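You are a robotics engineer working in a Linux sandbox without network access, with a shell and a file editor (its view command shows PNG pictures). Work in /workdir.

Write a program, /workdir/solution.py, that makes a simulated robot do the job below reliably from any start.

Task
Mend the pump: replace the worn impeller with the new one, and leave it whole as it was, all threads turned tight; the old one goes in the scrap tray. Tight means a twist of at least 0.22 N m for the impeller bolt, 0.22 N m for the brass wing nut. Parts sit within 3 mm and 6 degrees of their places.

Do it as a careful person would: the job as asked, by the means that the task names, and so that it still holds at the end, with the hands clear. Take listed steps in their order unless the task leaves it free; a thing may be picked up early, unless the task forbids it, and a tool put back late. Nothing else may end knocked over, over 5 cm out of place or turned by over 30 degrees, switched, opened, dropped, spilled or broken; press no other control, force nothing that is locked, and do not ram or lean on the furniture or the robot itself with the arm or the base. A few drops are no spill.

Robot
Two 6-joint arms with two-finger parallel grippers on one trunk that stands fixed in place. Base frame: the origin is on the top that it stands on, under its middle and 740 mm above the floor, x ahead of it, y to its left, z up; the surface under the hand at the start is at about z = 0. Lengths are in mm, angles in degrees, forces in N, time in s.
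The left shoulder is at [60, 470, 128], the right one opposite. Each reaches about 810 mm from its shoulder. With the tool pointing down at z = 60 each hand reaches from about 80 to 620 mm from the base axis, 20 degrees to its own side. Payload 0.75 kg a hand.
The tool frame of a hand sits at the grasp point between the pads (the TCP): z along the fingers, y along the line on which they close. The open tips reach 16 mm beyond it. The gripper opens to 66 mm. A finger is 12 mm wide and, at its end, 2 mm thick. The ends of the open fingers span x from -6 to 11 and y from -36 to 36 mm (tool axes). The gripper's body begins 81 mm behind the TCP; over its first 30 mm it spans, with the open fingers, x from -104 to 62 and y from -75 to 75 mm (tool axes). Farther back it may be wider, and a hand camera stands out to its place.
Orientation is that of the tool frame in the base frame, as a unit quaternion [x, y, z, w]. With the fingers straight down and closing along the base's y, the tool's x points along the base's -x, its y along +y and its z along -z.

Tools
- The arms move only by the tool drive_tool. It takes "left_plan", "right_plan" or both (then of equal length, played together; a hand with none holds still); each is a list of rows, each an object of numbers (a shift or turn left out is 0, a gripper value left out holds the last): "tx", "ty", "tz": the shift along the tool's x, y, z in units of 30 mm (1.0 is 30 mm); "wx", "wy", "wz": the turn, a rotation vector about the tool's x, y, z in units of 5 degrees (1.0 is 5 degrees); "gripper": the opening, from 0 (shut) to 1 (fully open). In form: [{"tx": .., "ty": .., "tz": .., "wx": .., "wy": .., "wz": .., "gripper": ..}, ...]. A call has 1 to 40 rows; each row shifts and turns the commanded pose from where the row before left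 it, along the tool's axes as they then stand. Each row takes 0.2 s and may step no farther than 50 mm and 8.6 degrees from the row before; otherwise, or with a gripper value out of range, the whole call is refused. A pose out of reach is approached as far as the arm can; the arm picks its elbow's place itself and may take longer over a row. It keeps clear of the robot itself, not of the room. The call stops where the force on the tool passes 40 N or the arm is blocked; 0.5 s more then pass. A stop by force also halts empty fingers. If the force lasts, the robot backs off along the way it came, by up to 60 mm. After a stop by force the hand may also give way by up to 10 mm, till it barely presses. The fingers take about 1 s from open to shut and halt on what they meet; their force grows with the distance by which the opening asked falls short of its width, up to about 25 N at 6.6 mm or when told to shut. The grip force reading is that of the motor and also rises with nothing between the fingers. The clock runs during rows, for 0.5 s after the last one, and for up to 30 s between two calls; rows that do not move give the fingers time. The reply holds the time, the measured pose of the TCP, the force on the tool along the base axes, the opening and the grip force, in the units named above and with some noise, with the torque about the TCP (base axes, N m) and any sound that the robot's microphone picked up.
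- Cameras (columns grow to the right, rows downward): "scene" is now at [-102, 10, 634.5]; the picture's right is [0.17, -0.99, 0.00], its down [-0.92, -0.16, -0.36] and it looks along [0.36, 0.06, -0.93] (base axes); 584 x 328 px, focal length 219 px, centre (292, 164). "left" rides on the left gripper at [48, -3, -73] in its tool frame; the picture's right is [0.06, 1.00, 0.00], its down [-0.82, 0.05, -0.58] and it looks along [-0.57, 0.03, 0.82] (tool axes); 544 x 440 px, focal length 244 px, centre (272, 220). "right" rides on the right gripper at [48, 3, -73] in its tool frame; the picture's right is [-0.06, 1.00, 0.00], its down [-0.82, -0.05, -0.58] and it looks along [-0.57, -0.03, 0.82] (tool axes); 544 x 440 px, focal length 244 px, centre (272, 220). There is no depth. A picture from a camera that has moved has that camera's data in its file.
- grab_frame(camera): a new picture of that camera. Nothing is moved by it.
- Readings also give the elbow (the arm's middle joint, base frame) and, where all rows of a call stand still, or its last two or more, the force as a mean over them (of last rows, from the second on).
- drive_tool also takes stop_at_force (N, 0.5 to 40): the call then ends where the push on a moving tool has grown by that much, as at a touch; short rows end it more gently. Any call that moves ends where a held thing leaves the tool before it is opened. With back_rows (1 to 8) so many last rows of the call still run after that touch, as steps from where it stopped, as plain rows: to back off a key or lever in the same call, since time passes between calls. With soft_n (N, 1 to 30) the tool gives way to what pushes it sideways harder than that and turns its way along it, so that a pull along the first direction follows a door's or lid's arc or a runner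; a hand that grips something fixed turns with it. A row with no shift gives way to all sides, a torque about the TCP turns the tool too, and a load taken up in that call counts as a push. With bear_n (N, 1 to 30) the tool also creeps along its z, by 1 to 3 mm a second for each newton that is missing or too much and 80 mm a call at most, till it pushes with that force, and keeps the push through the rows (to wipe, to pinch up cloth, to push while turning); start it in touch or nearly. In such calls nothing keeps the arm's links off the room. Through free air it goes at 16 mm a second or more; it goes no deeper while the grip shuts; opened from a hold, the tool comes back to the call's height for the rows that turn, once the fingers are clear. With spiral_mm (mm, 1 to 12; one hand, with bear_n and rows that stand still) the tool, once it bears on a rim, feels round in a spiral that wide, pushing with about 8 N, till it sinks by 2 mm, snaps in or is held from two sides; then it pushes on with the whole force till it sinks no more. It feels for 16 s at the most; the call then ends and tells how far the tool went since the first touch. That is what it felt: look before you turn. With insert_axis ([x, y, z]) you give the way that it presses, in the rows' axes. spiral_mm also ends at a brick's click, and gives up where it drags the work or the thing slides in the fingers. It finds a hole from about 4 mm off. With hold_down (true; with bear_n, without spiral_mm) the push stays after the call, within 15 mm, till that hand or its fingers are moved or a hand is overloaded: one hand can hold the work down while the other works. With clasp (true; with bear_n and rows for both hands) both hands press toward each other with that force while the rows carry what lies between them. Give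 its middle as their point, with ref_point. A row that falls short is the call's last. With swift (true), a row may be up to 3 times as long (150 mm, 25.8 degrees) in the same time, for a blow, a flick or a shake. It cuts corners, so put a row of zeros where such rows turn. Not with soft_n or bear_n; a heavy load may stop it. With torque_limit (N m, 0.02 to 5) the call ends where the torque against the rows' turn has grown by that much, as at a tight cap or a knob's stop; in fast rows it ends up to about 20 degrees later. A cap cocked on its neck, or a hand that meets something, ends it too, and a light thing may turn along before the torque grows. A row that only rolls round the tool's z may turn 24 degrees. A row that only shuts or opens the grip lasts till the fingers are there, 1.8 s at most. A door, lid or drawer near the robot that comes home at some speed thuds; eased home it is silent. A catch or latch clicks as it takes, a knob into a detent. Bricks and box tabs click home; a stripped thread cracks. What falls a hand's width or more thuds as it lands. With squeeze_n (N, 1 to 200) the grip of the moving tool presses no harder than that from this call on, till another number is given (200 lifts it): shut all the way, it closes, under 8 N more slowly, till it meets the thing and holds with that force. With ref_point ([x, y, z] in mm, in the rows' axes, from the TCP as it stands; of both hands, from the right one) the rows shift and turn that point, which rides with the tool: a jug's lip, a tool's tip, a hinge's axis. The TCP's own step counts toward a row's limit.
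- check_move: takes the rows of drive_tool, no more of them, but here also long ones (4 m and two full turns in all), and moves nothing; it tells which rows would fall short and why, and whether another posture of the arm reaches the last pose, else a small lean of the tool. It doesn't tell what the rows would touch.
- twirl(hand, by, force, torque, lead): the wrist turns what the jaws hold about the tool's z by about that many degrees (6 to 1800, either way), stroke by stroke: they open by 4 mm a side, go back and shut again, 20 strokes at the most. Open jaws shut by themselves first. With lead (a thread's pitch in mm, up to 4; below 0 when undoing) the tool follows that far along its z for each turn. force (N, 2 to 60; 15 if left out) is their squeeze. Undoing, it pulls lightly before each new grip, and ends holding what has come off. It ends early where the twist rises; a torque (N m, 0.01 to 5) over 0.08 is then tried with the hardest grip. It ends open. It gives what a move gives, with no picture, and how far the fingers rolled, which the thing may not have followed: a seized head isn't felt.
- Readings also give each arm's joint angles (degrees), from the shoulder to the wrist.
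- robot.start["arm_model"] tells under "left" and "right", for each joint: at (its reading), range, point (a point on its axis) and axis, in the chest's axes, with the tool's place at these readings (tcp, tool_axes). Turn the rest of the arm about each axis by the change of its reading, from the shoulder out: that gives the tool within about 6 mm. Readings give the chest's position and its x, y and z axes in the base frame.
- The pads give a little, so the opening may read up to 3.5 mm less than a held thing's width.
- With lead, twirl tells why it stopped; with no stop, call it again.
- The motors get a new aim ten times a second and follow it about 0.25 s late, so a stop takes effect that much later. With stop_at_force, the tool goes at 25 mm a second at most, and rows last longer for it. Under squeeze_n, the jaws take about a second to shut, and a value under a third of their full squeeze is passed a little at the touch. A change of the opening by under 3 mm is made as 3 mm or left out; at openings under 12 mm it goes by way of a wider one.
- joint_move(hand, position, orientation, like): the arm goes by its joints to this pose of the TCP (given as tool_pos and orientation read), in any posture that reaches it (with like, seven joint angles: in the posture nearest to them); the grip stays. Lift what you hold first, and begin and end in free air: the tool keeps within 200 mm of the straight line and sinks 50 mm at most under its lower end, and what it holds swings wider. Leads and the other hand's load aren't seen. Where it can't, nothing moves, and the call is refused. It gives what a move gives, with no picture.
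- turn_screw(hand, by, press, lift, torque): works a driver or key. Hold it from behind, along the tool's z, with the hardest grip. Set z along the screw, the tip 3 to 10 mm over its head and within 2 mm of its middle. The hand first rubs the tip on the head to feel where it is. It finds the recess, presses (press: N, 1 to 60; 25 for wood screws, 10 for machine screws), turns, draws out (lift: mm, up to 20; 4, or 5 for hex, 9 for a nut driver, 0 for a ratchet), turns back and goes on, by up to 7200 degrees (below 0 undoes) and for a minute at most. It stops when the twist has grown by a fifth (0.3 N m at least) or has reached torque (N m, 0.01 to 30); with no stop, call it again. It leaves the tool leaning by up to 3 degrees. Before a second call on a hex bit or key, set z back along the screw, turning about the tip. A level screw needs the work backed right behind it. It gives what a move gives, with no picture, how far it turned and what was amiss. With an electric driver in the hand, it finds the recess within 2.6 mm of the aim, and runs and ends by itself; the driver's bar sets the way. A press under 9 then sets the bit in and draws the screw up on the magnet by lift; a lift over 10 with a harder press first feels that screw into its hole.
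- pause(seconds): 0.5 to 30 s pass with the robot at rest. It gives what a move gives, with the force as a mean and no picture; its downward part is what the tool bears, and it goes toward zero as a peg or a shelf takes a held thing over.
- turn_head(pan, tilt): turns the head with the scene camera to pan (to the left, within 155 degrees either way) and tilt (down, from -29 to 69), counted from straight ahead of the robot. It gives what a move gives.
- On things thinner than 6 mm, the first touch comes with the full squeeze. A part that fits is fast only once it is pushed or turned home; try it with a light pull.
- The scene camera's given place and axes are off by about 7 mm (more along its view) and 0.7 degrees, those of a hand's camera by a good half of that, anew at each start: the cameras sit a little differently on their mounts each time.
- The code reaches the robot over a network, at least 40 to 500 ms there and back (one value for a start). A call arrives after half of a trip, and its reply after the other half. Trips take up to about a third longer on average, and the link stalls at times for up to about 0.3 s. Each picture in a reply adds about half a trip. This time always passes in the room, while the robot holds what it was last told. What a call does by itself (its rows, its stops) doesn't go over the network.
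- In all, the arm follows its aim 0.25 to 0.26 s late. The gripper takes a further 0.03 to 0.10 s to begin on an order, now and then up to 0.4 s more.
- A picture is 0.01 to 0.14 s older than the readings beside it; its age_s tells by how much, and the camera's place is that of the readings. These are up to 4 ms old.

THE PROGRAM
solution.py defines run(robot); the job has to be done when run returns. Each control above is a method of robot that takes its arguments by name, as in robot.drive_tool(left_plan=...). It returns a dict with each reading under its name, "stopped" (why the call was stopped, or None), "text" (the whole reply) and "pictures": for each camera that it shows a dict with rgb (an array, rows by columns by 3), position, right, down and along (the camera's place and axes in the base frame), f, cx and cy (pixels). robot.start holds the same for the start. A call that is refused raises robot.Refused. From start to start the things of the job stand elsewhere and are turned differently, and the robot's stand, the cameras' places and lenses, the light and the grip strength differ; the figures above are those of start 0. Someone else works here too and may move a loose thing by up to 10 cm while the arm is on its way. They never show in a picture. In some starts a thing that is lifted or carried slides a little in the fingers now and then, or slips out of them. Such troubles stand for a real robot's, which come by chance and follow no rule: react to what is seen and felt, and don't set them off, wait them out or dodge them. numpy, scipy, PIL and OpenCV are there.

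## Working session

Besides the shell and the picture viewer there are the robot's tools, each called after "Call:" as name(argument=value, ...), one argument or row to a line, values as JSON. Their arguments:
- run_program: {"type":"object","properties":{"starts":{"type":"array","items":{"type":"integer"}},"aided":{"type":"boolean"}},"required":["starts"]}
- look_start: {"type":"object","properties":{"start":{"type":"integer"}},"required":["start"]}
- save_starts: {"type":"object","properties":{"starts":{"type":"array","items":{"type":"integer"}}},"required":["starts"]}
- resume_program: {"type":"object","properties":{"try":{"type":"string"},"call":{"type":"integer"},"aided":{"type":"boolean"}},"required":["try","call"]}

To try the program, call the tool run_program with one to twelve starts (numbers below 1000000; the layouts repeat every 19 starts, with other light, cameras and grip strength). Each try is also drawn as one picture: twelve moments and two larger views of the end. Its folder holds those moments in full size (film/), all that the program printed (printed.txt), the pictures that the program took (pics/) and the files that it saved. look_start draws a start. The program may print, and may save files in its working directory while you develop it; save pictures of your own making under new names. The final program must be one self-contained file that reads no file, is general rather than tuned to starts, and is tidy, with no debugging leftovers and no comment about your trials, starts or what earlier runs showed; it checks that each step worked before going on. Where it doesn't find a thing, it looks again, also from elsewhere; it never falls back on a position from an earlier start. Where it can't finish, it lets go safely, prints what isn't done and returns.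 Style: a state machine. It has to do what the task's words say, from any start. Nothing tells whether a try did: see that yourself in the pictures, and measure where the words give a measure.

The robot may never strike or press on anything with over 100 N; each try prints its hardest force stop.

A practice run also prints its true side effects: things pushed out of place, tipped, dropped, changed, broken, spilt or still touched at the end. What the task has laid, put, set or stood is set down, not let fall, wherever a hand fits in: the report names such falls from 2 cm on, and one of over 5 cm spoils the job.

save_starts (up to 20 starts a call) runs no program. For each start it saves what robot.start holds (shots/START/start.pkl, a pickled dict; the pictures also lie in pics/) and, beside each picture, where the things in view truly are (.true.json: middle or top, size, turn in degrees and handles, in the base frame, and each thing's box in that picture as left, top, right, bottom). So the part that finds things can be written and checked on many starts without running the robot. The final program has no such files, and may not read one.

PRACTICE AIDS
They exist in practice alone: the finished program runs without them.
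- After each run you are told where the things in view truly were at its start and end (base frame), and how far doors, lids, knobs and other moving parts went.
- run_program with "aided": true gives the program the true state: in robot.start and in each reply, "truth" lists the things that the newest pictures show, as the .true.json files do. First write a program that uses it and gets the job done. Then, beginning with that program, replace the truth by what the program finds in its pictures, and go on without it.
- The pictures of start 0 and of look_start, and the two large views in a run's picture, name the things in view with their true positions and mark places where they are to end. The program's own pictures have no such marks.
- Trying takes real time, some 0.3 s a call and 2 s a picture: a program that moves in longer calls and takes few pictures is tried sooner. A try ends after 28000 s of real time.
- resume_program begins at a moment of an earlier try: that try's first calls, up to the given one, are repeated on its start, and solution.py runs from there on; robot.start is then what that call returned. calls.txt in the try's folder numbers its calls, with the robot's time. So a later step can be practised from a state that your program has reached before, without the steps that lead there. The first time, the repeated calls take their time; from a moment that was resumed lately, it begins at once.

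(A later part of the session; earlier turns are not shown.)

Call:
run_program(
  starts=[279,280,281,282,283,284,285,286,287,288,289,290],
)

```text
start 279: the program ran to its end; ended at 1903 s after 1533 calls; force stops 0; side effects: none; picture: runs/080_start279/film.png
truly, at the start (base frame, mm): new impeller middle [125.0, -81.0, 10.0], turned 170.0 degrees; pump strainer middle [190.0, 100.0, 134.0], turned -90.0 degrees; brass wing nut middle [190.0, 162.0, 154.0], turned -90.0 degrees; brass wing nut middle [190.0, 38.0, 154.0], turned -90.0 degrees; worn impeller middle [190.0, 100.0, 108.0], turned -90.0 degrees; scrap tray top [158.0, -238.0, 4.0], turned 73.0 degrees; leaflet middle [493.0, 228.0, 133.0], turned -88.0 degrees; yellow hex key middle [259.0, -136.0, 62.0], turned 0.0 degrees; scrap tray middle [158.0, -238.0, 15.0], turned -107.0 degrees
truly, at the end (base frame, mm): new impeller middle [190.0, 100.0, 108.0], turned -150.0 degrees; pump strainer middle [190.0, 99.0, 134.0], turned -90.0 degrees; brass wing nut middle [190.0, 162.0, 154.0], turned -150.0 degrees; brass wing nut middle [190.0, 38.0, 154.0], turned 67.0 degrees; worn impeller middle [154.0, -232.0, 14.0], turned -122.0 degrees; scrap tray top [158.0, -237.0, 4.0], turned 73.0 degrees; scrap tray middle [158.0, -237.0, 15.0], turned -107.0 degrees; yellow hex key middle [260.0, -134.0, 62.0], turned 1.0 degrees; leaflet middle [493.0, 228.0, 133.0], turned -88.0 degrees
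The pump is mended.

start 280: the program ran to its end; ended at 1992 s after 1388 calls; force stops 0; side effects: none; picture: runs/080_start280/film.png
truly, at the start (base frame, mm): new impeller middle [122.0, -127.0, 10.0], turned -100.0 degrees; pump strainer middle [190.0, 50.0, 134.0], turned -90.0 degrees; brass wing nut middle [190.0, 112.0, 154.0], turned -90.0 degrees; brass wing nut middle [190.0, -12.0, 154.0], turned -90.0 degrees; worn impeller middle [190.0, 50.0, 108.0], turned -90.0 degrees; scrap tray top [63.0, -282.0, 4.0], turned 75.0 degrees; yellow hex key middle [259.0, -186.0, 62.0], turned 0.0 degrees; leaflet middle [446.0, 203.0, 133.0], turned -88.0 degrees; scrap tray middle [63.0, -282.0, 15.0], turned -105.0 degrees
truly, at the end (base frame, mm): new impeller middle [190.0, 50.0, 108.0], turned -30.0 degrees; pump strainer middle [190.0, 50.0, 134.0], turned -90.0 degrees; brass wing nut middle [190.0, 112.0, 154.0], turned -145.0 degrees; brass wing nut middle [190.0, -12.0, 154.0], turned 120.0 degrees; worn impeller middle [66.0, -278.0, 14.0], turned 164.0 degrees; scrap tray top [63.0, -281.0, 4.0], turned 75.0 degrees; yellow hex key middle [261.0, -187.0, 62.0], turned -1.0 degrees; scrap tray middle [63.0, -281.0, 15.0], turned -105.0 degrees; leaflet middle [446.0, 203.0, 133.0], turned -88.0 degrees
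return_key: the key has come down beside its hole
The pump is mended.

start 281: the program ran to its end; ended at 2127 s after 1388 calls; force stops 0; side effects: none; picture: runs/080_start281/film.png
truly, at the start (base frame, mm): new impeller middle [48.0, -120.0, 10.0], turned -85.0 degrees; pump strainer middle [190.0, 0.0, 134.0], turned -90.0 degrees; brass wing nut middle [190.0, 62.0, 154.0], turned -90.0 degrees; brass wing nut middle [190.0, -62.0, 154.0], turned -90.0 degrees; worn impeller middle [190.0, 0.0, 108.0], turned -90.0 degrees; scrap tray top [44.0, -265.0, 4.0], turned 95.0 degrees; yellow hex key middle [259.0, -236.0, 62.0], turned 0.0 degrees; scrap tray middle [44.0, -265.0, 15.0], turned -85.0 degrees; leaflet middle [464.0, 80.0, 133.0], turned -98.0 degrees
truly, at the end (base frame, mm): new impeller middle [190.0, 0.0, 108.0], turned -91.0 degrees; pump strainer middle [190.0, 1.0, 134.0], turned -90.0 degrees; brass wing nut middle [190.0, 62.0, 154.0], turned -144.0 degrees; brass wing nut middle [190.0, -62.0, 154.0], turned 106.0 degrees; worn impeller middle [48.0, -258.0, 14.0], turned -59.0 degrees; scrap tray top [44.0, -265.0, 4.0], turned 95.0 degrees; yellow hex key middle [262.0, -237.0, 62.0], turned -5.0 degrees; scrap tray middle [44.0, -265.0, 15.0], turned -85.0 degrees
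The pump is mended.

start 282: the program ran to its end; ended at 1869 s after 1477 calls; force stops 0; side effects: none; picture: runs/080_start282/film.png
truly, at the start (base frame, mm): new impeller middle [19.0, -138.0, 10.0], turned -83.0 degrees; pump strainer middle [190.0, 0.0, 134.0], turned -90.0 degrees; brass wing nut middle [190.0, 62.0, 154.0], turned -90.0 degrees; brass wing nut middle [190.0, -62.0, 154.0], turned -90.0 degrees; worn impeller middle [190.0, 0.0, 108.0], turned -90.0 degrees; scrap tray top [80.0, -278.0, 4.0], turned 98.0 degrees; yellow hex key middle [259.0, -236.0, 62.0], turned 0.0 degrees; leaflet middle [387.0, 335.0, 133.0], turned -89.0 degrees; scrap tray middle [80.0, -278.0, 15.0], turned -82.0 degrees
truly, at the end (base frame, mm): new impeller middle [190.0, 0.0, 108.0], turned -90.0 degrees; pump strainer middle [189.0, 0.0, 134.0], turned -90.0 degrees; brass wing nut middle [190.0, 62.0, 154.0], turned 63.0 degrees; brass wing nut middle [190.0, -62.0, 154.0], turned 103.0 degrees; worn impeller middle [74.0, -273.0, 14.0], turned -151.0 degrees; scrap tray top [80.0, -278.0, 4.0], turned 98.0 degrees; leaflet middle [387.0, 335.0, 133.0], turned -89.0 degrees; yellow hex key middle [260.0, -234.0, 62.0], turned 3.0 degrees; scrap tray middle [80.0, -278.0, 15.0], turned -82.0 degrees
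return_key: the key has come down beside its hole
start_bolt: the impeller bolt has missed its thread
The pump is mended.

start 283: the program ran to its end; ended at 1811 s after 1385 calls; force stops 0; side effects: none; picture: runs/080_start283/film.png
truly, at the start (base frame, mm): new impeller middle [113.0, -120.0, 10.0], turned 138.0 degrees; pump strainer middle [190.0, 50.0, 134.0], turned -90.0 degrees; brass wing nut middle [190.0, 112.0, 154.0], turned -90.0 degrees; brass wing nut middle [190.0, -12.0, 154.0], turned -90.0 degrees; worn impeller middle [190.0, 50.0, 108.0], turned -90.0 degrees; scrap tray top [171.0, -314.0, 4.0], turned 59.0 degrees; yellow hex key middle [259.0, -186.0, 62.0], turned 0.0 degrees; scrap tray middle [171.0, -314.0, 15.0], turned -121.0 degrees; leaflet middle [483.0, 307.0, 133.0], turned -86.0 degrees
truly, at the end (base frame, mm): new impeller middle [190.0, 50.0, 108.0], turned 149.0 degrees; pump strainer middle [190.0, 51.0, 134.0], turned -90.0 degrees; brass wing nut middle [190.0, 112.0, 154.0], turned -148.0 degrees; brass wing nut middle [190.0, -12.0, 154.0], turned 113.0 degrees; worn impeller middle [173.0, -310.0, 14.0], turned 139.0 degrees; scrap tray top [171.0, -314.0, 4.0], turned 59.0 degrees; yellow hex key middle [260.0, -188.0, 62.0], turned -1.0 degrees; scrap tray middle [171.0, -314.0, 15.0], turned -121.0 degrees; leaflet middle [483.0, 307.0, 133.0], turned -86.0 degrees
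The pump is mended.

start 284: the program ran to its end; ended at 2263 s after 1375 calls; force stops 0; side effects: none; picture: runs/080_start284/film.png
truly, at the start (base frame, mm): new impeller middle [45.0, -115.0, 10.0], turned 78.0 degrees; pump strainer middle [190.0, 50.0, 134.0], turned -90.0 degrees; brass wing nut middle [190.0, 112.0, 154.0], turned -90.0 degrees; brass wing nut middle [190.0, -12.0, 154.0], turned -90.0 degrees; worn impeller middle [190.0, 50.0, 108.0], turned -90.0 degrees; scrap tray top [71.0, -260.0, 4.0], turned 83.0 degrees; yellow hex key middle [259.0, -186.0, 62.0], turned 0.0 degrees; leaflet middle [425.0, 265.0, 133.0], turned -92.0 degrees; scrap tray middle [71.0, -260.0, 15.0], turned -97.0 degrees
truly, at the end (base frame, mm): new impeller middle [190.0, 50.0, 108.0], turned 89.0 degrees; pump strainer middle [190.0, 50.0, 134.0], turned -90.0 degrees; brass wing nut middle [190.0, 112.0, 154.0], turned -148.0 degrees; brass wing nut middle [190.0, -12.0, 154.0], turned 107.0 degrees; worn impeller middle [66.0, -256.0, 14.0], turned -147.0 degrees; scrap tray top [71.0, -259.0, 4.0], turned 83.0 degrees; yellow hex key middle [262.0, -187.0, 62.0], turned 4.0 degrees; leaflet middle [425.0, 265.0, 133.0], turned -92.0 degrees; scrap tray middle [71.0, -259.0, 15.0], turned -97.0 degrees
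The pump is mended.

start 285: the program ran to its end; ended at 1901 s after 1379 calls; force stops 0; side effects: none; picture: runs/080_start285/film.png
truly, at the start (base frame, mm): new impeller middle [126.0, -70.0, 10.0], turned 87.0 degrees; pump strainer middle [140.0, 100.0, 134.0], turned -90.0 degrees; brass wing nut middle [140.0, 162.0, 154.0], turned -90.0 degrees; brass wing nut middle [140.0, 38.0, 154.0], turned -90.0 degrees; worn impeller middle [140.0, 100.0, 108.0], turned -90.0 degrees; scrap tray top [17.0, -212.0, 4.0], turned 100.0 degrees; leaflet middle [456.0, 378.0, 133.0], turned -90.0 degrees; yellow hex key middle [209.0, -136.0, 62.0], turned 0.0 degrees
truly, at the end (base frame, mm): new impeller middle [140.0, 100.0, 108.0], turned 150.0 degrees; pump strainer middle [140.0, 100.0, 134.0], turned -90.0 degrees; brass wing nut middle [140.0, 162.0, 154.0], turned -155.0 degrees; brass wing nut middle [140.0, 38.0, 154.0], turned 126.0 degrees; worn impeller middle [18.0, -206.0, 14.0], turned -90.0 degrees; scrap tray top [17.0, -211.0, 4.0], turned 100.0 degrees; leaflet middle [456.0, 378.0, 133.0], turned -90.0 degrees; yellow hex key middle [212.0, -134.0, 62.0], turned 1.0 degrees
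The pump is mended.

start 286: the program ran to its end; ended at 1914 s after 1466 calls; force stops 0; side effects: none; picture: runs/080_start286/film.png
truly, at the start (base frame, mm): new impeller middle [122.0, -53.0, 10.0], turned -160.0 degrees; pump strainer middle [140.0, 100.0, 134.0], turned -90.0 degrees; brass wing nut middle [140.0, 162.0, 154.0], turned -90.0 degrees; brass wing nut middle [140.0, 38.0, 154.0], turned -90.0 degrees; worn impeller middle [140.0, 100.0, 108.0], turned -90.0 degrees; scrap tray top [31.0, -227.0, 4.0], turned 98.0 degrees; leaflet middle [440.0, 361.0, 133.0], turned -86.0 degrees; yellow hex key middle [209.0, -136.0, 62.0], turned 0.0 degrees
truly, at the end (base frame, mm): new impeller middle [140.0, 100.0, 108.0], turned -90.0 degrees; pump strainer middle [141.0, 100.0, 134.0], turned -90.0 degrees; brass wing nut middle [140.0, 162.0, 154.0], turned -149.0 degrees; brass wing nut middle [140.0, 38.0, 154.0], turned 115.0 degrees; worn impeller middle [32.0, -222.0, 14.0], turned -92.0 degrees; scrap tray top [31.0, -226.0, 4.0], turned 98.0 degrees; leaflet middle [440.0, 361.0, 133.0], turned -86.0 degrees; yellow hex key middle [211.0, -138.0, 62.0], turned -1.0 degrees; scrap tray middle [31.0, -226.0, 15.0], turned -82.0 degrees
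seat_new_impeller: stopped in row 4 (right hand): the held thing left the tool; the commanded pose is now the measured one
The pump is mended.

start 287: the program ran to its end; ended at 1852 s after 1385 calls; force stops 0; side effects: none; picture: runs/080_start287/film.png
truly, at the start (base frame, mm): new impeller middle [185.0, -94.0, 10.0], turned 157.0 degrees; pump strainer middle [190.0, 50.0, 134.0], turned -90.0 degrees; brass wing nut middle [190.0, 112.0, 154.0], turned -90.0 degrees; brass wing nut middle [190.0, -12.0, 154.0], turned -90.0 degrees; worn impeller middle [190.0, 50.0, 108.0], turned -90.0 degrees; scrap tray top [123.0, -233.0, 4.0], turned 93.0 degrees; yellow hex key middle [259.0, -186.0, 62.0], turned 0.0 degrees; scrap tray middle [123.0, -233.0, 15.0], turned -87.0 degrees; leaflet middle [480.0, 330.0, 133.0], turned -99.0 degrees
truly, at the end (base frame, mm): new impeller middle [190.0, 50.0, 108.0], turned 152.0 degrees; pump strainer middle [190.0, 51.0, 134.0], turned -90.0 degrees; brass wing nut middle [190.0, 112.0, 154.0], turned -143.0 degrees; brass wing nut middle [190.0, -12.0, 154.0], turned 114.0 degrees; worn impeller middle [126.0, -228.0, 14.0], turned -116.0 degrees; scrap tray top [123.0, -232.0, 4.0], turned 93.0 degrees; yellow hex key middle [261.0, -188.0, 62.0], turned 3.0 degrees; leaflet middle [480.0, 330.0, 133.0], turned -99.0 degrees; scrap tray middle [123.0, -232.0, 15.0], turned -87.0 degrees
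seat_new_impeller: the new impeller is not where it was expected
The pump is mended.

start 288: the program ran to its end; ended at 1900 s after 1365 calls; force stops 0; side effects: none; picture: runs/080_start288/film.png
truly, at the start (base frame, mm): new impeller middle [77.0, -139.0, 10.0], turned -162.0 degrees; pump strainer middle [190.0, 50.0, 134.0], turned -90.0 degrees; brass wing nut middle [190.0, 112.0, 154.0], turned -90.0 degrees; brass wing nut middle [190.0, -12.0, 154.0], turned -90.0 degrees; worn impeller middle [190.0, 50.0, 108.0], turned -90.0 degrees; scrap tray top [119.0, -295.0, 4.0], turned 72.0 degrees; yellow hex key middle [259.0, -186.0, 62.0], turned 0.0 degrees; leaflet middle [477.0, 157.0, 133.0], turned -101.0 degrees; scrap tray middle [119.0, -295.0, 15.0], turned -108.0 degrees
truly, at the end (base frame, mm): new impeller middle [190.0, 50.0, 108.0], turned -148.0 degrees; pump strainer middle [191.0, 50.0, 134.0], turned -90.0 degrees; brass wing nut middle [190.0, 112.0, 154.0], turned -150.0 degrees; brass wing nut middle [190.0, -12.0, 154.0], turned 97.0 degrees; worn impeller middle [126.0, -285.0, 14.0], turned 148.0 degrees; scrap tray top [119.0, -295.0, 4.0], turned 72.0 degrees; yellow hex key middle [263.0, -184.0, 62.0], turned 5.0 degrees; scrap tray middle [119.0, -295.0, 15.0], turned -108.0 degrees
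The pump is mended.

start 289: the program ran to its end; ended at 1923 s after 1339 calls; force stops 0; side effects: none; picture: runs/080_start289/film.png
truly, at the start (base frame, mm): new impeller middle [-2.0, -249.0, 10.0], turned 113.0 degrees; pump strainer middle [190.0, 50.0, 134.0], turned -90.0 degrees; brass wing nut middle [190.0, 112.0, 154.0], turned -90.0 degrees; brass wing nut middle [190.0, -12.0, 154.0], turned -90.0 degrees; worn impeller middle [190.0, 50.0, 108.0], turned -90.0 degrees; scrap tray top [176.0, -297.0, 4.0], turned 122.0 degrees; yellow hex key middle [259.0, -186.0, 62.0], turned 0.0 degrees; scrap tray middle [176.0, -297.0, 15.0], turned -58.0 degrees; leaflet middle [445.0, 312.0, 133.0], turned -105.0 degrees
truly, at the end (base frame, mm): new impeller middle [190.0, 50.0, 108.0], turned 90.0 degrees; pump strainer middle [191.0, 50.0, 134.0], turned -90.0 degrees; brass wing nut middle [190.0, 112.0, 154.0], turned -148.0 degrees; brass wing nut middle [190.0, -12.0, 154.0], turned 111.0 degrees; worn impeller middle [183.0, -295.0, 14.0], turned -166.0 degrees; scrap tray top [176.0, -297.0, 4.0], turned 122.0 degrees; yellow hex key middle [261.0, -185.0, 62.0], turned -1.0 degrees; leaflet middle [445.0, 312.0, 133.0], turned -105.0 degrees; scrap tray middle [176.0, -297.0, 15.0], turned -58.0 degrees
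The pump is mended.

start 290: the program ran to its end; ended at 1981 s after 1412 calls; force stops 0; side effects: none; picture: runs/080_start290/film.png
truly, at the start (base frame, mm): new impeller middle [134.0, -127.0, 10.0], turned -117.0 degrees; pump strainer middle [190.0, 50.0, 134.0], turned -90.0 degrees; brass wing nut middle [190.0, 112.0, 154.0], turned -90.0 degrees; brass wing nut middle [190.0, -12.0, 154.0], turned -90.0 degrees; worn impeller middle [190.0, 50.0, 108.0], turned -90.0 degrees; scrap tray top [79.0, -277.0, 4.0], turned 99.0 degrees; yellow hex key middle [259.0, -186.0, 62.0], turned 0.0 degrees; leaflet middle [459.0, 280.0, 133.0], turned -81.0 degrees; scrap tray middle [79.0, -277.0, 15.0], turned -81.0 degrees
truly, at the end (base frame, mm): new impeller middle [190.0, 50.0, 108.0], turned -26.0 degrees; pump strainer middle [191.0, 50.0, 134.0], turned -90.0 degrees; brass wing nut middle [190.0, 112.0, 154.0], turned -142.0 degrees; brass wing nut middle [190.0, -12.0, 154.0], turned 112.0 degrees; worn impeller middle [78.0, -276.0, 14.0], turned -63.0 degrees; scrap tray top [79.0, -277.0, 4.0], turned 99.0 degrees; yellow hex key middle [261.0, -187.0, 62.0], turned 1.0 degrees; leaflet middle [459.0, 280.0, 133.0], turned -81.0 degrees; scrap tray middle [79.0, -277.0, 15.0], turned -81.0 degrees
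The pump is mended.
```

```bash
cd /workdir; cmp solution.py solution_080.py && echo "solution.py is the build run in 080"; ls runs/080_start279 | head -20; wc -l runs/080_start279/calls.txt; tail -22 runs/080_start279/calls.txt | cut -c1-260
```

```text
solution.py is the build run in 080
calls.txt
film
film.png
pics
printed.txt
solution.py
1533 runs/080_start279/calls.txt
1512 1881.4 s drive_tool
1513 1882.2 s drive_tool
1514 1883.0 s drive_tool
1515 1883.8 s drive_tool
1516 1884.5 s drive_tool
1517 1885.3 s drive_tool
1518 1886.1 s drive_tool
1519 1887.0 s drive_tool
1520 1887.8 s drive_tool
1521 1888.6 s drive_tool
1522 1889.4 s drive_tool
1523 1890.2 s drive_tool
1524 1891.0 s drive_tool
1525 1892.3 s drive_tool
1526 1893.0 s drive_tool
1527 1893.8 s drive_tool
1528 1894.6 s drive_tool
1529 1895.4 s drive_tool
1530 1896.2 s drive_tool
1531 1897.6 s drive_tool
1532 1898.8 s drive_tool
1533 1903.2 s drive_tool
```

View /workdir/runs/080_start279/film.png

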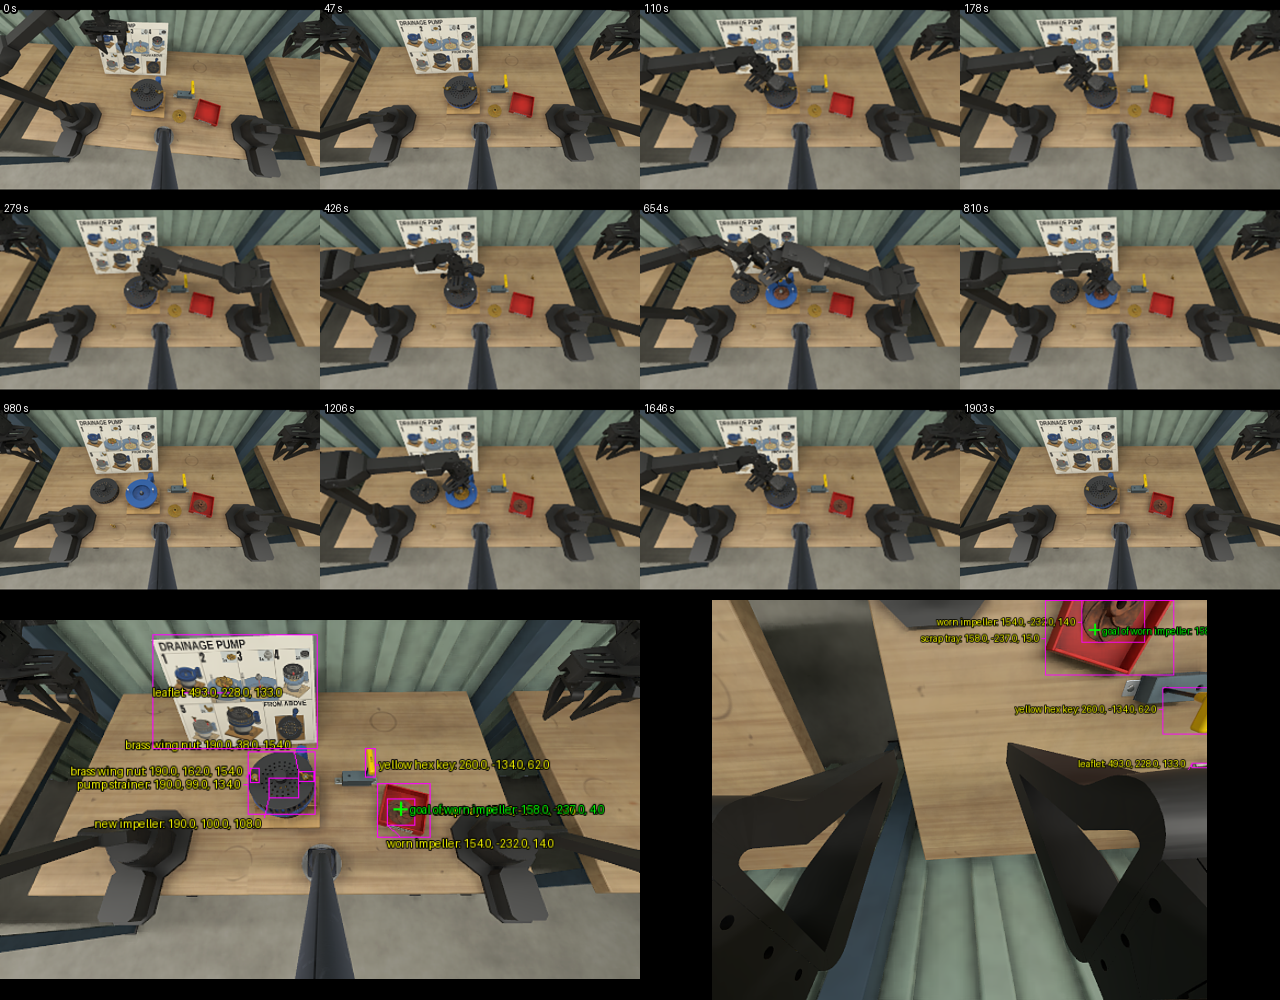

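```bash
cd /workdir && awk 'NR>1130{d=$2-p; printf "%s:%s%.1f ", $1, ($4=="drive_tool"?"":"P"), d} {p=$2}' runs/080_start282/calls.txt | fold -w 200 | sed -n 4,14p; echo; ls runs/080_start282/pics | grep png | sort -n | tail -12 | tr '\n' ' '; echo; grep -E "^ +tight" runs/078_start278/log.txt | tail -9 | sed -E 's/ +/ /g' | tr '\n' ';'
```

```text
197:0.8 1198:0.8 1199:0.9 1200:0.8 1201:0.8 1202:0.8 1203:0.8 1204:0.8 1205:0.8 1206:0.8 1207:0.9 1208:0.8 1209:0.8 1210:0.8 1211:0.8 1212:0.8 1213:0.8 1214:1.5 1215:1.2 1216:P0.1 1217:1.4 1218:8.4 12
19:P0.1 1220:1.2 1221:P0.1 1222:1.0 1223:0.8 1224:0.8 1225:0.8 1226:0.8 1227:0.8 1228:0.8 1229:0.9 1230:0.8 1231:0.8 1232:1.6 1233:P0.1 1234:0.9 1235:0.8 1236:0.9 1237:0.8 1238:0.8 1239:0.8 1240:0.8 1
241:0.8 1242:0.8 1243:0.8 1244:4.3 1245:P0.1 1246:1.0 1247:0.8 1248:0.8 1249:0.9 1250:0.8 1251:0.8 1252:0.8 1253:0.8 1254:0.8 1255:0.9 1256:0.8 1257:0.8 1258:0.8 1259:0.8 1260:0.8 1261:0.8 1262:0.9 12
63:0.8 1264:0.8 1265:2.8 1266:0.8 1267:0.8 1268:0.8 1269:0.8 1270:0.8 1271:0.9 1272:1.4 1273:2.4 1274:0.8 1275:0.9 1276:0.8 1277:0.8 1278:0.8 1279:0.8 1280:0.8 1281:0.9 1282:1.6 1283:2.4 1284:1.6 1285
:2.4 1286:1.6 1287:4.0 1288:1.5 1289:2.4 1290:1.6 1291:4.2 1292:1.4 1293:2.4 1294:1.7 1295:3.2 1296:1.4 1297:2.4 1298:1.6 1299:4.0 1300:1.4 1301:2.4 1302:1.6 1303:3.1 1304:1.4 1305:2.4 1306:1.6 1307:4
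.1 1308:1.4 1309:2.4 1310:1.6 1311:2.8 1312:1.7 1313:2.4 1314:1.6 1315:4.2 1316:1.4 1317:2.4 1318:1.6 1319:7.6 1320:1.4 1321:2.4 1322:1.6 1323:7.6 1324:1.4 1325:2.4 1326:1.6 1327:1.1 1328:0.8 1329:0.8
 1330:0.9 1331:0.8 1332:0.8 1333:0.8 1334:0.8 1335:0.8 1336:0.8 1337:1.6 1338:1.3 1339:3.8 1340:1.2 1341:3.1 1342:P0.1 1343:3.9 1344:P0.1 1345:1.7 1346:P0.1 1347:1.1 1348:P0.1 1349:1.0 1350:0.8 1351:0
.8 1352:0.8 1353:0.8 1354:0.9 1355:0.8 1356:0.8 1357:0.8 1358:0.8 1359:0.9 1360:1.6 1361:P0.1 1362:1.0 1363:0.8 1364:0.8 1365:0.8 1366:0.9 1367:0.8 1368:0.8 1369:0.8 1370:0.8 1371:7.3 1372:P0.1 1373:1
.1 1374:0.8 1375:0.8 1376:0.8 1377:0.8 1378:0.8 1379:0.8 1380:0.8 1381:0.9 1382:0.8 1383:0.8 1384:0.8 1385:0.8 1386:0.8 1387:0.9 1388:0.8 1389:0.8 1390:0.8 1391:0.8 1392:0.8 1393:0.8 1394:0.9 1395:0.8
 1396:0.8 1397:0.8 1398:2.9 1399:0.8 1400:0.9 1401:0.8 1402:1.8 1403:2.4 1404:0.8 1405:0.8 1406:0.9 1407:0.8 1408:0.8 1409:0.8 1410:1.6 1411:4.0 1412:1.7 1413:2.4 1414:1.6 1415:3.0 1416:1.6 1417:2.4 1
418:1.6 1419:4.1 1420:1.6 1421:2.4 1422:0.8 1423:0.8 1424:0.8 1425:0.8 1426:0.8 1427:1.7 1428:2.8 1429:1.4 1430:2.5 1431:0.8 1432:0.8 1433:1.6 1434:4.0 1435:1.8 1436:2.4 1437:1.7 1438:3.8 1439:1.4 144

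1243_left.png 1279_left.png 1282_left.png 1284_left.png 1296_left.png 1309_left.png 1408_right.png 1410_right.png 1412_right.png 1414_right.png 1427_right.png 1438_right.png 
 tight -0.28 14.7 151.69 ; tight -0.34 14.3 148.86 ; tight -0.37 14.7 145.89 ; tight -0.41 14.7 143.39 ; tight -0.45 14.7 140.16 ; tight -0.5 14.7 137.64 ; tight -0.54 14.7 134.82 ; tight -0.59 15.0 132.0 ; tight -0.72 15.0 129.31 ;
```

```bash
cd /workdir && python3 - <<'EOF'
import cv2,glob,numpy as np
t=[]
for n in range(279,291):
    im=cv2.imread(sorted(glob.glob(f'runs/080_start{n}/film/*'))[-1]); h,w=im.shape[:2]
    im=cv2.resize(im[int(.2*h):int(.8*h),int(.25*w):int(.8*w)],(400,250)); cv2.putText(im,str(n),(6,22),0,.7,(255,255,255),2); t.append(im)
cv2.imwrite('v/ends080.png',np.vstack([np.hstack(t[i:i+4]) for i in (0,4,8)]))
EOF
```

```text
(no output)
```

View /workdir/v/ends080.png

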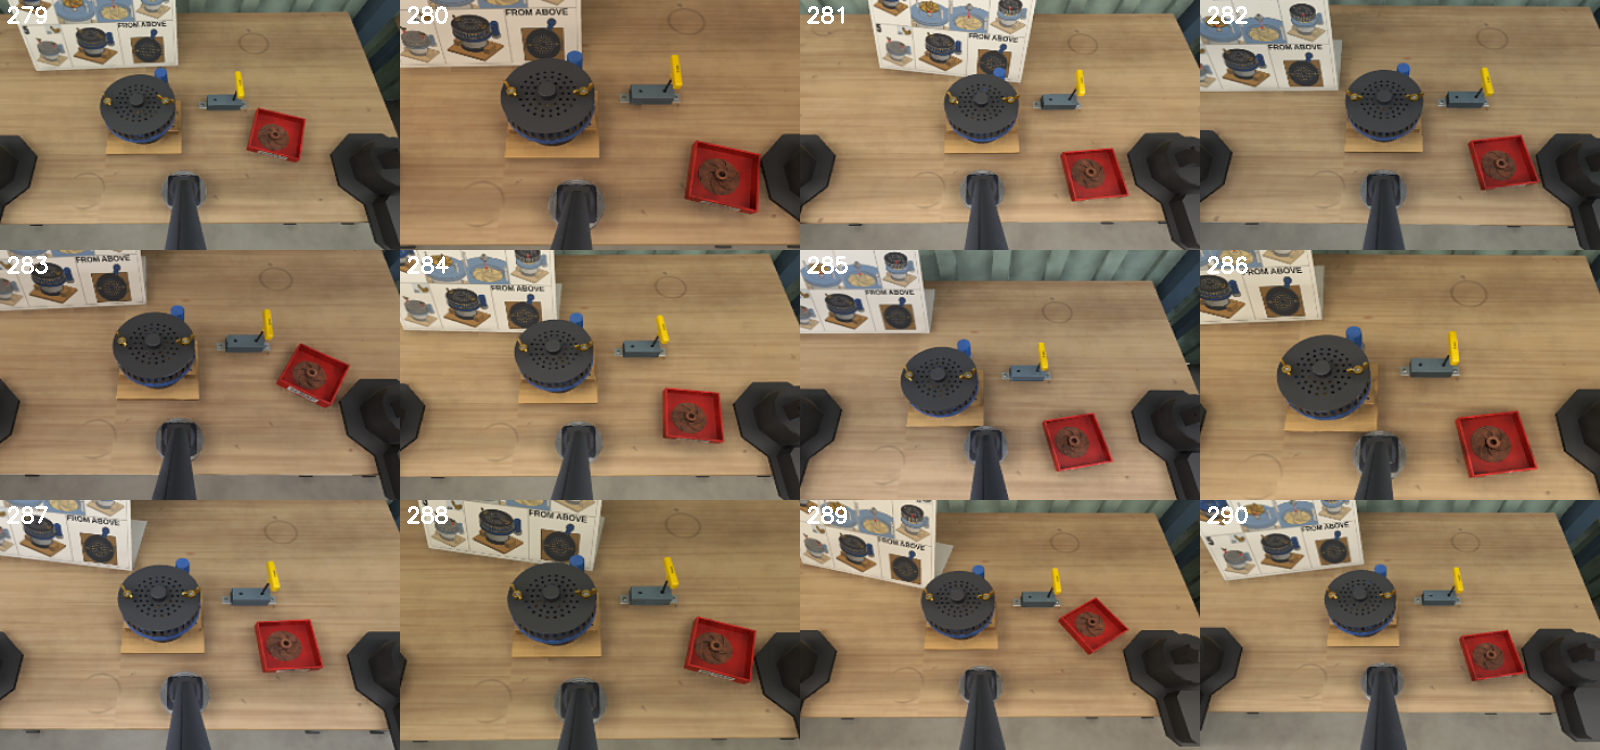

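```bash
cd /workdir && cat > solution.py <<'EOF'
def run(robot):
    def show(tag, r):
        print(tag, "twist", r["left_ft_torque"][2], "wrist", r["left_joint angles"][6], "opening", r["left_opening"])
    show("as the program left it", robot.start)
    for k in range(3):
        show("3 degrees more", robot.drive_tool(left_plan=[{"wz": 0.6}]))
    for k in range(4):
        robot.drive_tool(left_plan=[{"wz": -0.6}])
    robot.drive_tool(left_plan=[{"gripper": 0.8}, {}])
    robot.drive_tool(left_plan=[{"tz": -0.7}] * 2)
    robot.drive_tool(left_plan=[{"wz": -4.0}])
    for k in range(4):
        show("in free air", robot.drive_tool(left_plan=[{"wz": 0.6}]))
EOF
```

```text
(no output)
```

Call:
resume_program(
  try="080_start282",
  call=1335,
)

```text
start 282: the program ran to its end; ended at 1667 s after 14 calls; force stops 0; side effects: none; picture: runs/081_start282/film.png
truly, at the start (base frame, mm): new impeller middle [19.0, -138.0, 10.0], turned -83.0 degrees; pump strainer middle [190.0, 0.0, 134.0], turned -90.0 degrees; brass wing nut middle [190.0, 62.0, 154.0], turned -90.0 degrees; brass wing nut middle [190.0, -62.0, 154.0], turned -90.0 degrees; worn impeller middle [190.0, 0.0, 108.0], turned -90.0 degrees; scrap tray top [80.0, -278.0, 4.0], turned 98.0 degrees; yellow hex key middle [259.0, -236.0, 62.0], turned 0.0 degrees; leaflet middle [387.0, 335.0, 133.0], turned -89.0 degrees; scrap tray middle [80.0, -278.0, 15.0], turned -82.0 degrees
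truly, at the end (base frame, mm): new impeller middle [190.0, 0.0, 108.0], turned -90.0 degrees; pump strainer middle [189.0, 0.0, 134.0], turned -90.0 degrees; brass wing nut middle [190.0, 62.0, 154.0], turned 55.0 degrees; brass wing nut middle [346.0, -439.0, 12.0], turned -16.0 degrees; worn impeller middle [74.0, -273.0, 14.0], turned -151.0 degrees; scrap tray top [80.0, -278.0, 4.0], turned 98.0 degrees; yellow hex key middle [260.0, -234.0, 62.0], turned 3.0 degrees; leaflet middle [387.0, 335.0, 133.0], turned -89.0 degrees; scrap tray middle [80.0, -278.0, 15.0], turned -82.0 degrees
as the program left it twist 0.61 wrist 100.1 opening 15.6
3 degrees more twist 0.72 wrist 97.8 opening 15.6
3 degrees more twist 0.77 wrist 94.7 opening 15.6
3 degrees more twist 0.85 wrist 92.3 opening 15.6
in free air twist 0.02 wrist 118.2 opening 52.8
in free air twist 0.03 wrist 115.2 opening 52.8
in free air twist 0.02 wrist 112.3 opening 52.8
in free air twist -0.02 wrist 109.2 opening 52.8
```

```bash
cd /workdir && cp solution.py probe_left.py && cp solution_080.py solution.py && cmp solution.py solution_080.py && echo restored
```

```text
restored
```

```bash
cd /workdir; cmp solution.py solution_080.py && cmp solution.py runs/080_start279/solution.py && echo "solution.py is the build run in 080"; awk 'NR>1495{d=$2-p; printf "%s:%.1f ", $1, d} {p=$2}' runs/080_start279/calls.txt; echo; grep -H . runs/080_start*/printed.txt | grep -v "is mended" | cut -c10-150
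```

```text
solution.py is the build run in 080
1496:2.4 1497:0.8 1498:0.9 1499:0.8 1500:0.9 1501:0.7 1502:0.8 1503:0.8 1504:0.8 1505:0.8 1506:0.8 1507:1.4 1508:5.4 1509:1.4 1510:2.4 1511:1.5 1512:3.1 1513:0.8 1514:0.8 1515:0.8 1516:0.7 1517:0.8 1518:0.8 1519:0.9 1520:0.8 1521:0.8 1522:0.8 1523:0.8 1524:0.8 1525:1.3 1526:0.7 1527:0.8 1528:0.8 1529:0.8 1530:0.8 1531:1.4 1532:1.2 1533:4.4 
start280/printed.txt:return_key: the key has come down beside its hole
start282/printed.txt:return_key: the key has come down beside its hole
start282/printed.txt:start_bolt: the impeller bolt has missed its thread
start286/printed.txt:seat_new_impeller: stopped in row 4 (right hand): the held thing left the tool; the commanded pose is now the measured o
start287/printed.txt:seat_new_impeller: the new impeller is not where it was expected
```

```bash
cd /workdir && sed 's/left_/right_/g' probe_left.py > solution.py
```

```text
(no output)
```

Call:
resume_program(
  try="080_start279",
  call=1529,
)

```text
start 279: the program ran to its end; ended at 1907 s after 14 calls; force stops 0; side effects: none; picture: runs/082_start279/film.png
truly, at the start (base frame, mm): new impeller middle [125.0, -81.0, 10.0], turned 170.0 degrees; pump strainer middle [190.0, 100.0, 134.0], turned -90.0 degrees; brass wing nut middle [190.0, 162.0, 154.0], turned -90.0 degrees; brass wing nut middle [190.0, 38.0, 154.0], turned -90.0 degrees; worn impeller middle [190.0, 100.0, 108.0], turned -90.0 degrees; scrap tray top [158.0, -238.0, 4.0], turned 73.0 degrees; leaflet middle [493.0, 228.0, 133.0], turned -88.0 degrees; yellow hex key middle [259.0, -136.0, 62.0], turned 0.0 degrees; scrap tray middle [158.0, -238.0, 15.0], turned -107.0 degrees
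truly, at the end (base frame, mm): new impeller middle [190.0, 100.0, 108.0], turned -150.0 degrees; pump strainer middle [190.0, 99.0, 134.0], turned -90.0 degrees; brass wing nut middle [190.0, 162.0, 154.0], turned -149.0 degrees; brass wing nut middle [190.0, 38.0, 154.0], turned 60.0 degrees; worn impeller middle [154.0, -232.0, 14.0], turned -122.0 degrees; scrap tray top [158.0, -237.0, 4.0], turned 73.0 degrees; yellow hex key middle [260.0, -134.0, 62.0], turned 1.0 degrees; scrap tray middle [158.0, -237.0, 15.0], turned -107.0 degrees; leaflet middle [493.0, 228.0, 133.0], turned -88.0 degrees
as the program left it twist 1.56 wrist 43.4 opening 15.6
3 degrees more twist 1.77 wrist 45.6 opening 15.9
3 degrees more twist 1.98 wrist 48.1 opening 16.6
3 degrees more twist 1.67 wrist 53.7 opening 17.7
in free air twist 0.03 wrist 29.4 opening 52.8
in free air twist 0.03 wrist 32.4 opening 52.8
in free air twist 0.01 wrist 35.4 opening 52.8
in free air twist 0.02 wrist 38.2 opening 52.8
```

```bash
cd /workdir && cp solution_080.py solution.py && cmp solution.py runs/080_start279/solution.py && echo restored; for n in 286 287; do echo $n; ls runs/080_start$n/pics | grep png | sort -n | awk -F_ '$1>600 && $1<960' | sed 's/.png//' | tr '\n' ' '; echo; done
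```

```text
restored
286
688_left 701_right 703_right 716_right 730_right 732_right 764_right 766_scene 769_right 771_right 773_right 790_right 810_right 813_scene 816_right 819_right 821_right 836_right 851_right 899_right 902_left 
287
679_left 692_right 694_right 717_right 734_right 736_right 769_right 771_scene 774_right 782_scene 785_right 788_right 790_right 805_right 815_right 856_right 859_left 954_right 956_right 
```

```bash
cd /workdir && python3 - <<'EOF'
import cv2,json,numpy as np
rows=[]
for n,ps in ((286,('773_right','790_right','810_right','813_scene','816_right')),(287,('771_scene','774_right','782_scene','785_right','788_right'))):
    t=[]
    for p in ps:
        im=cv2.imread(f'runs/080_start{n}/pics/{p}.png')
        if 'scene' in p: im=im[40:300,150:470]
        im=cv2.resize(im,(320,260)); cv2.putText(im,f'{n} {p}',(5,18),0,.55,(255,255,255),2); t.append(im)
    rows.append(np.hstack(t))
cv2.imwrite('v/a.png',np.vstack(rows))
EOF
cmp solution.py runs/080_start286/solution.py && echo "final file unchanged"
```

```text
final file unchanged
```

View /workdir/v/a.png

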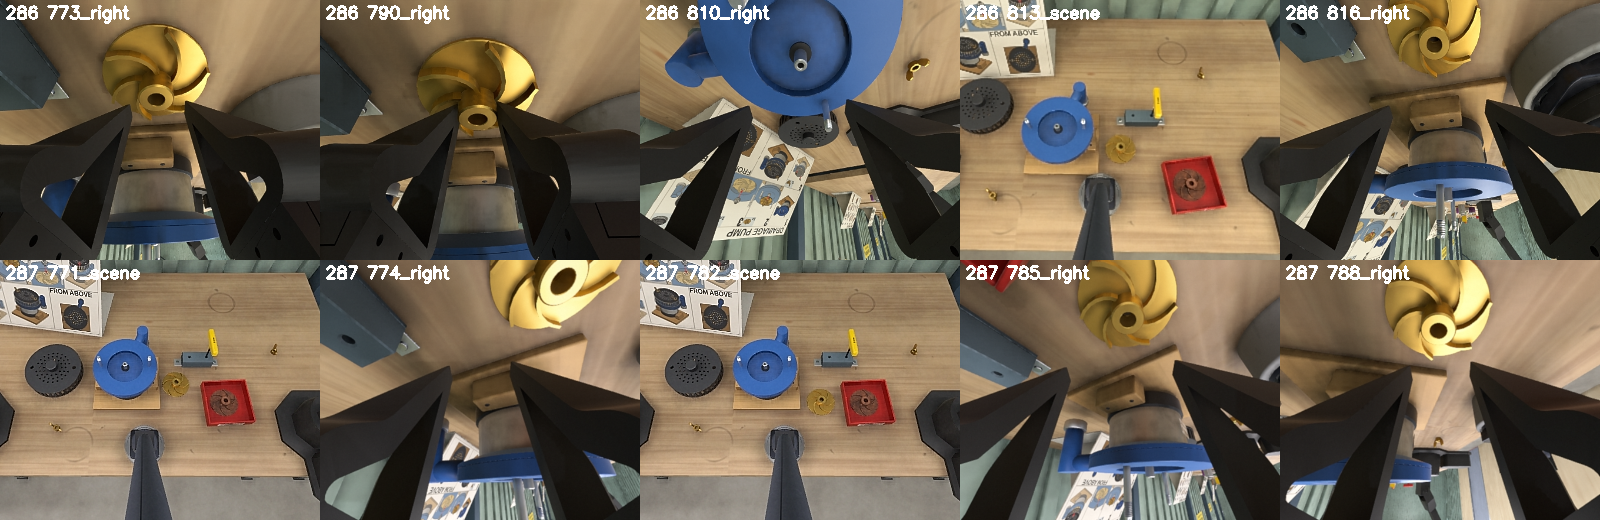

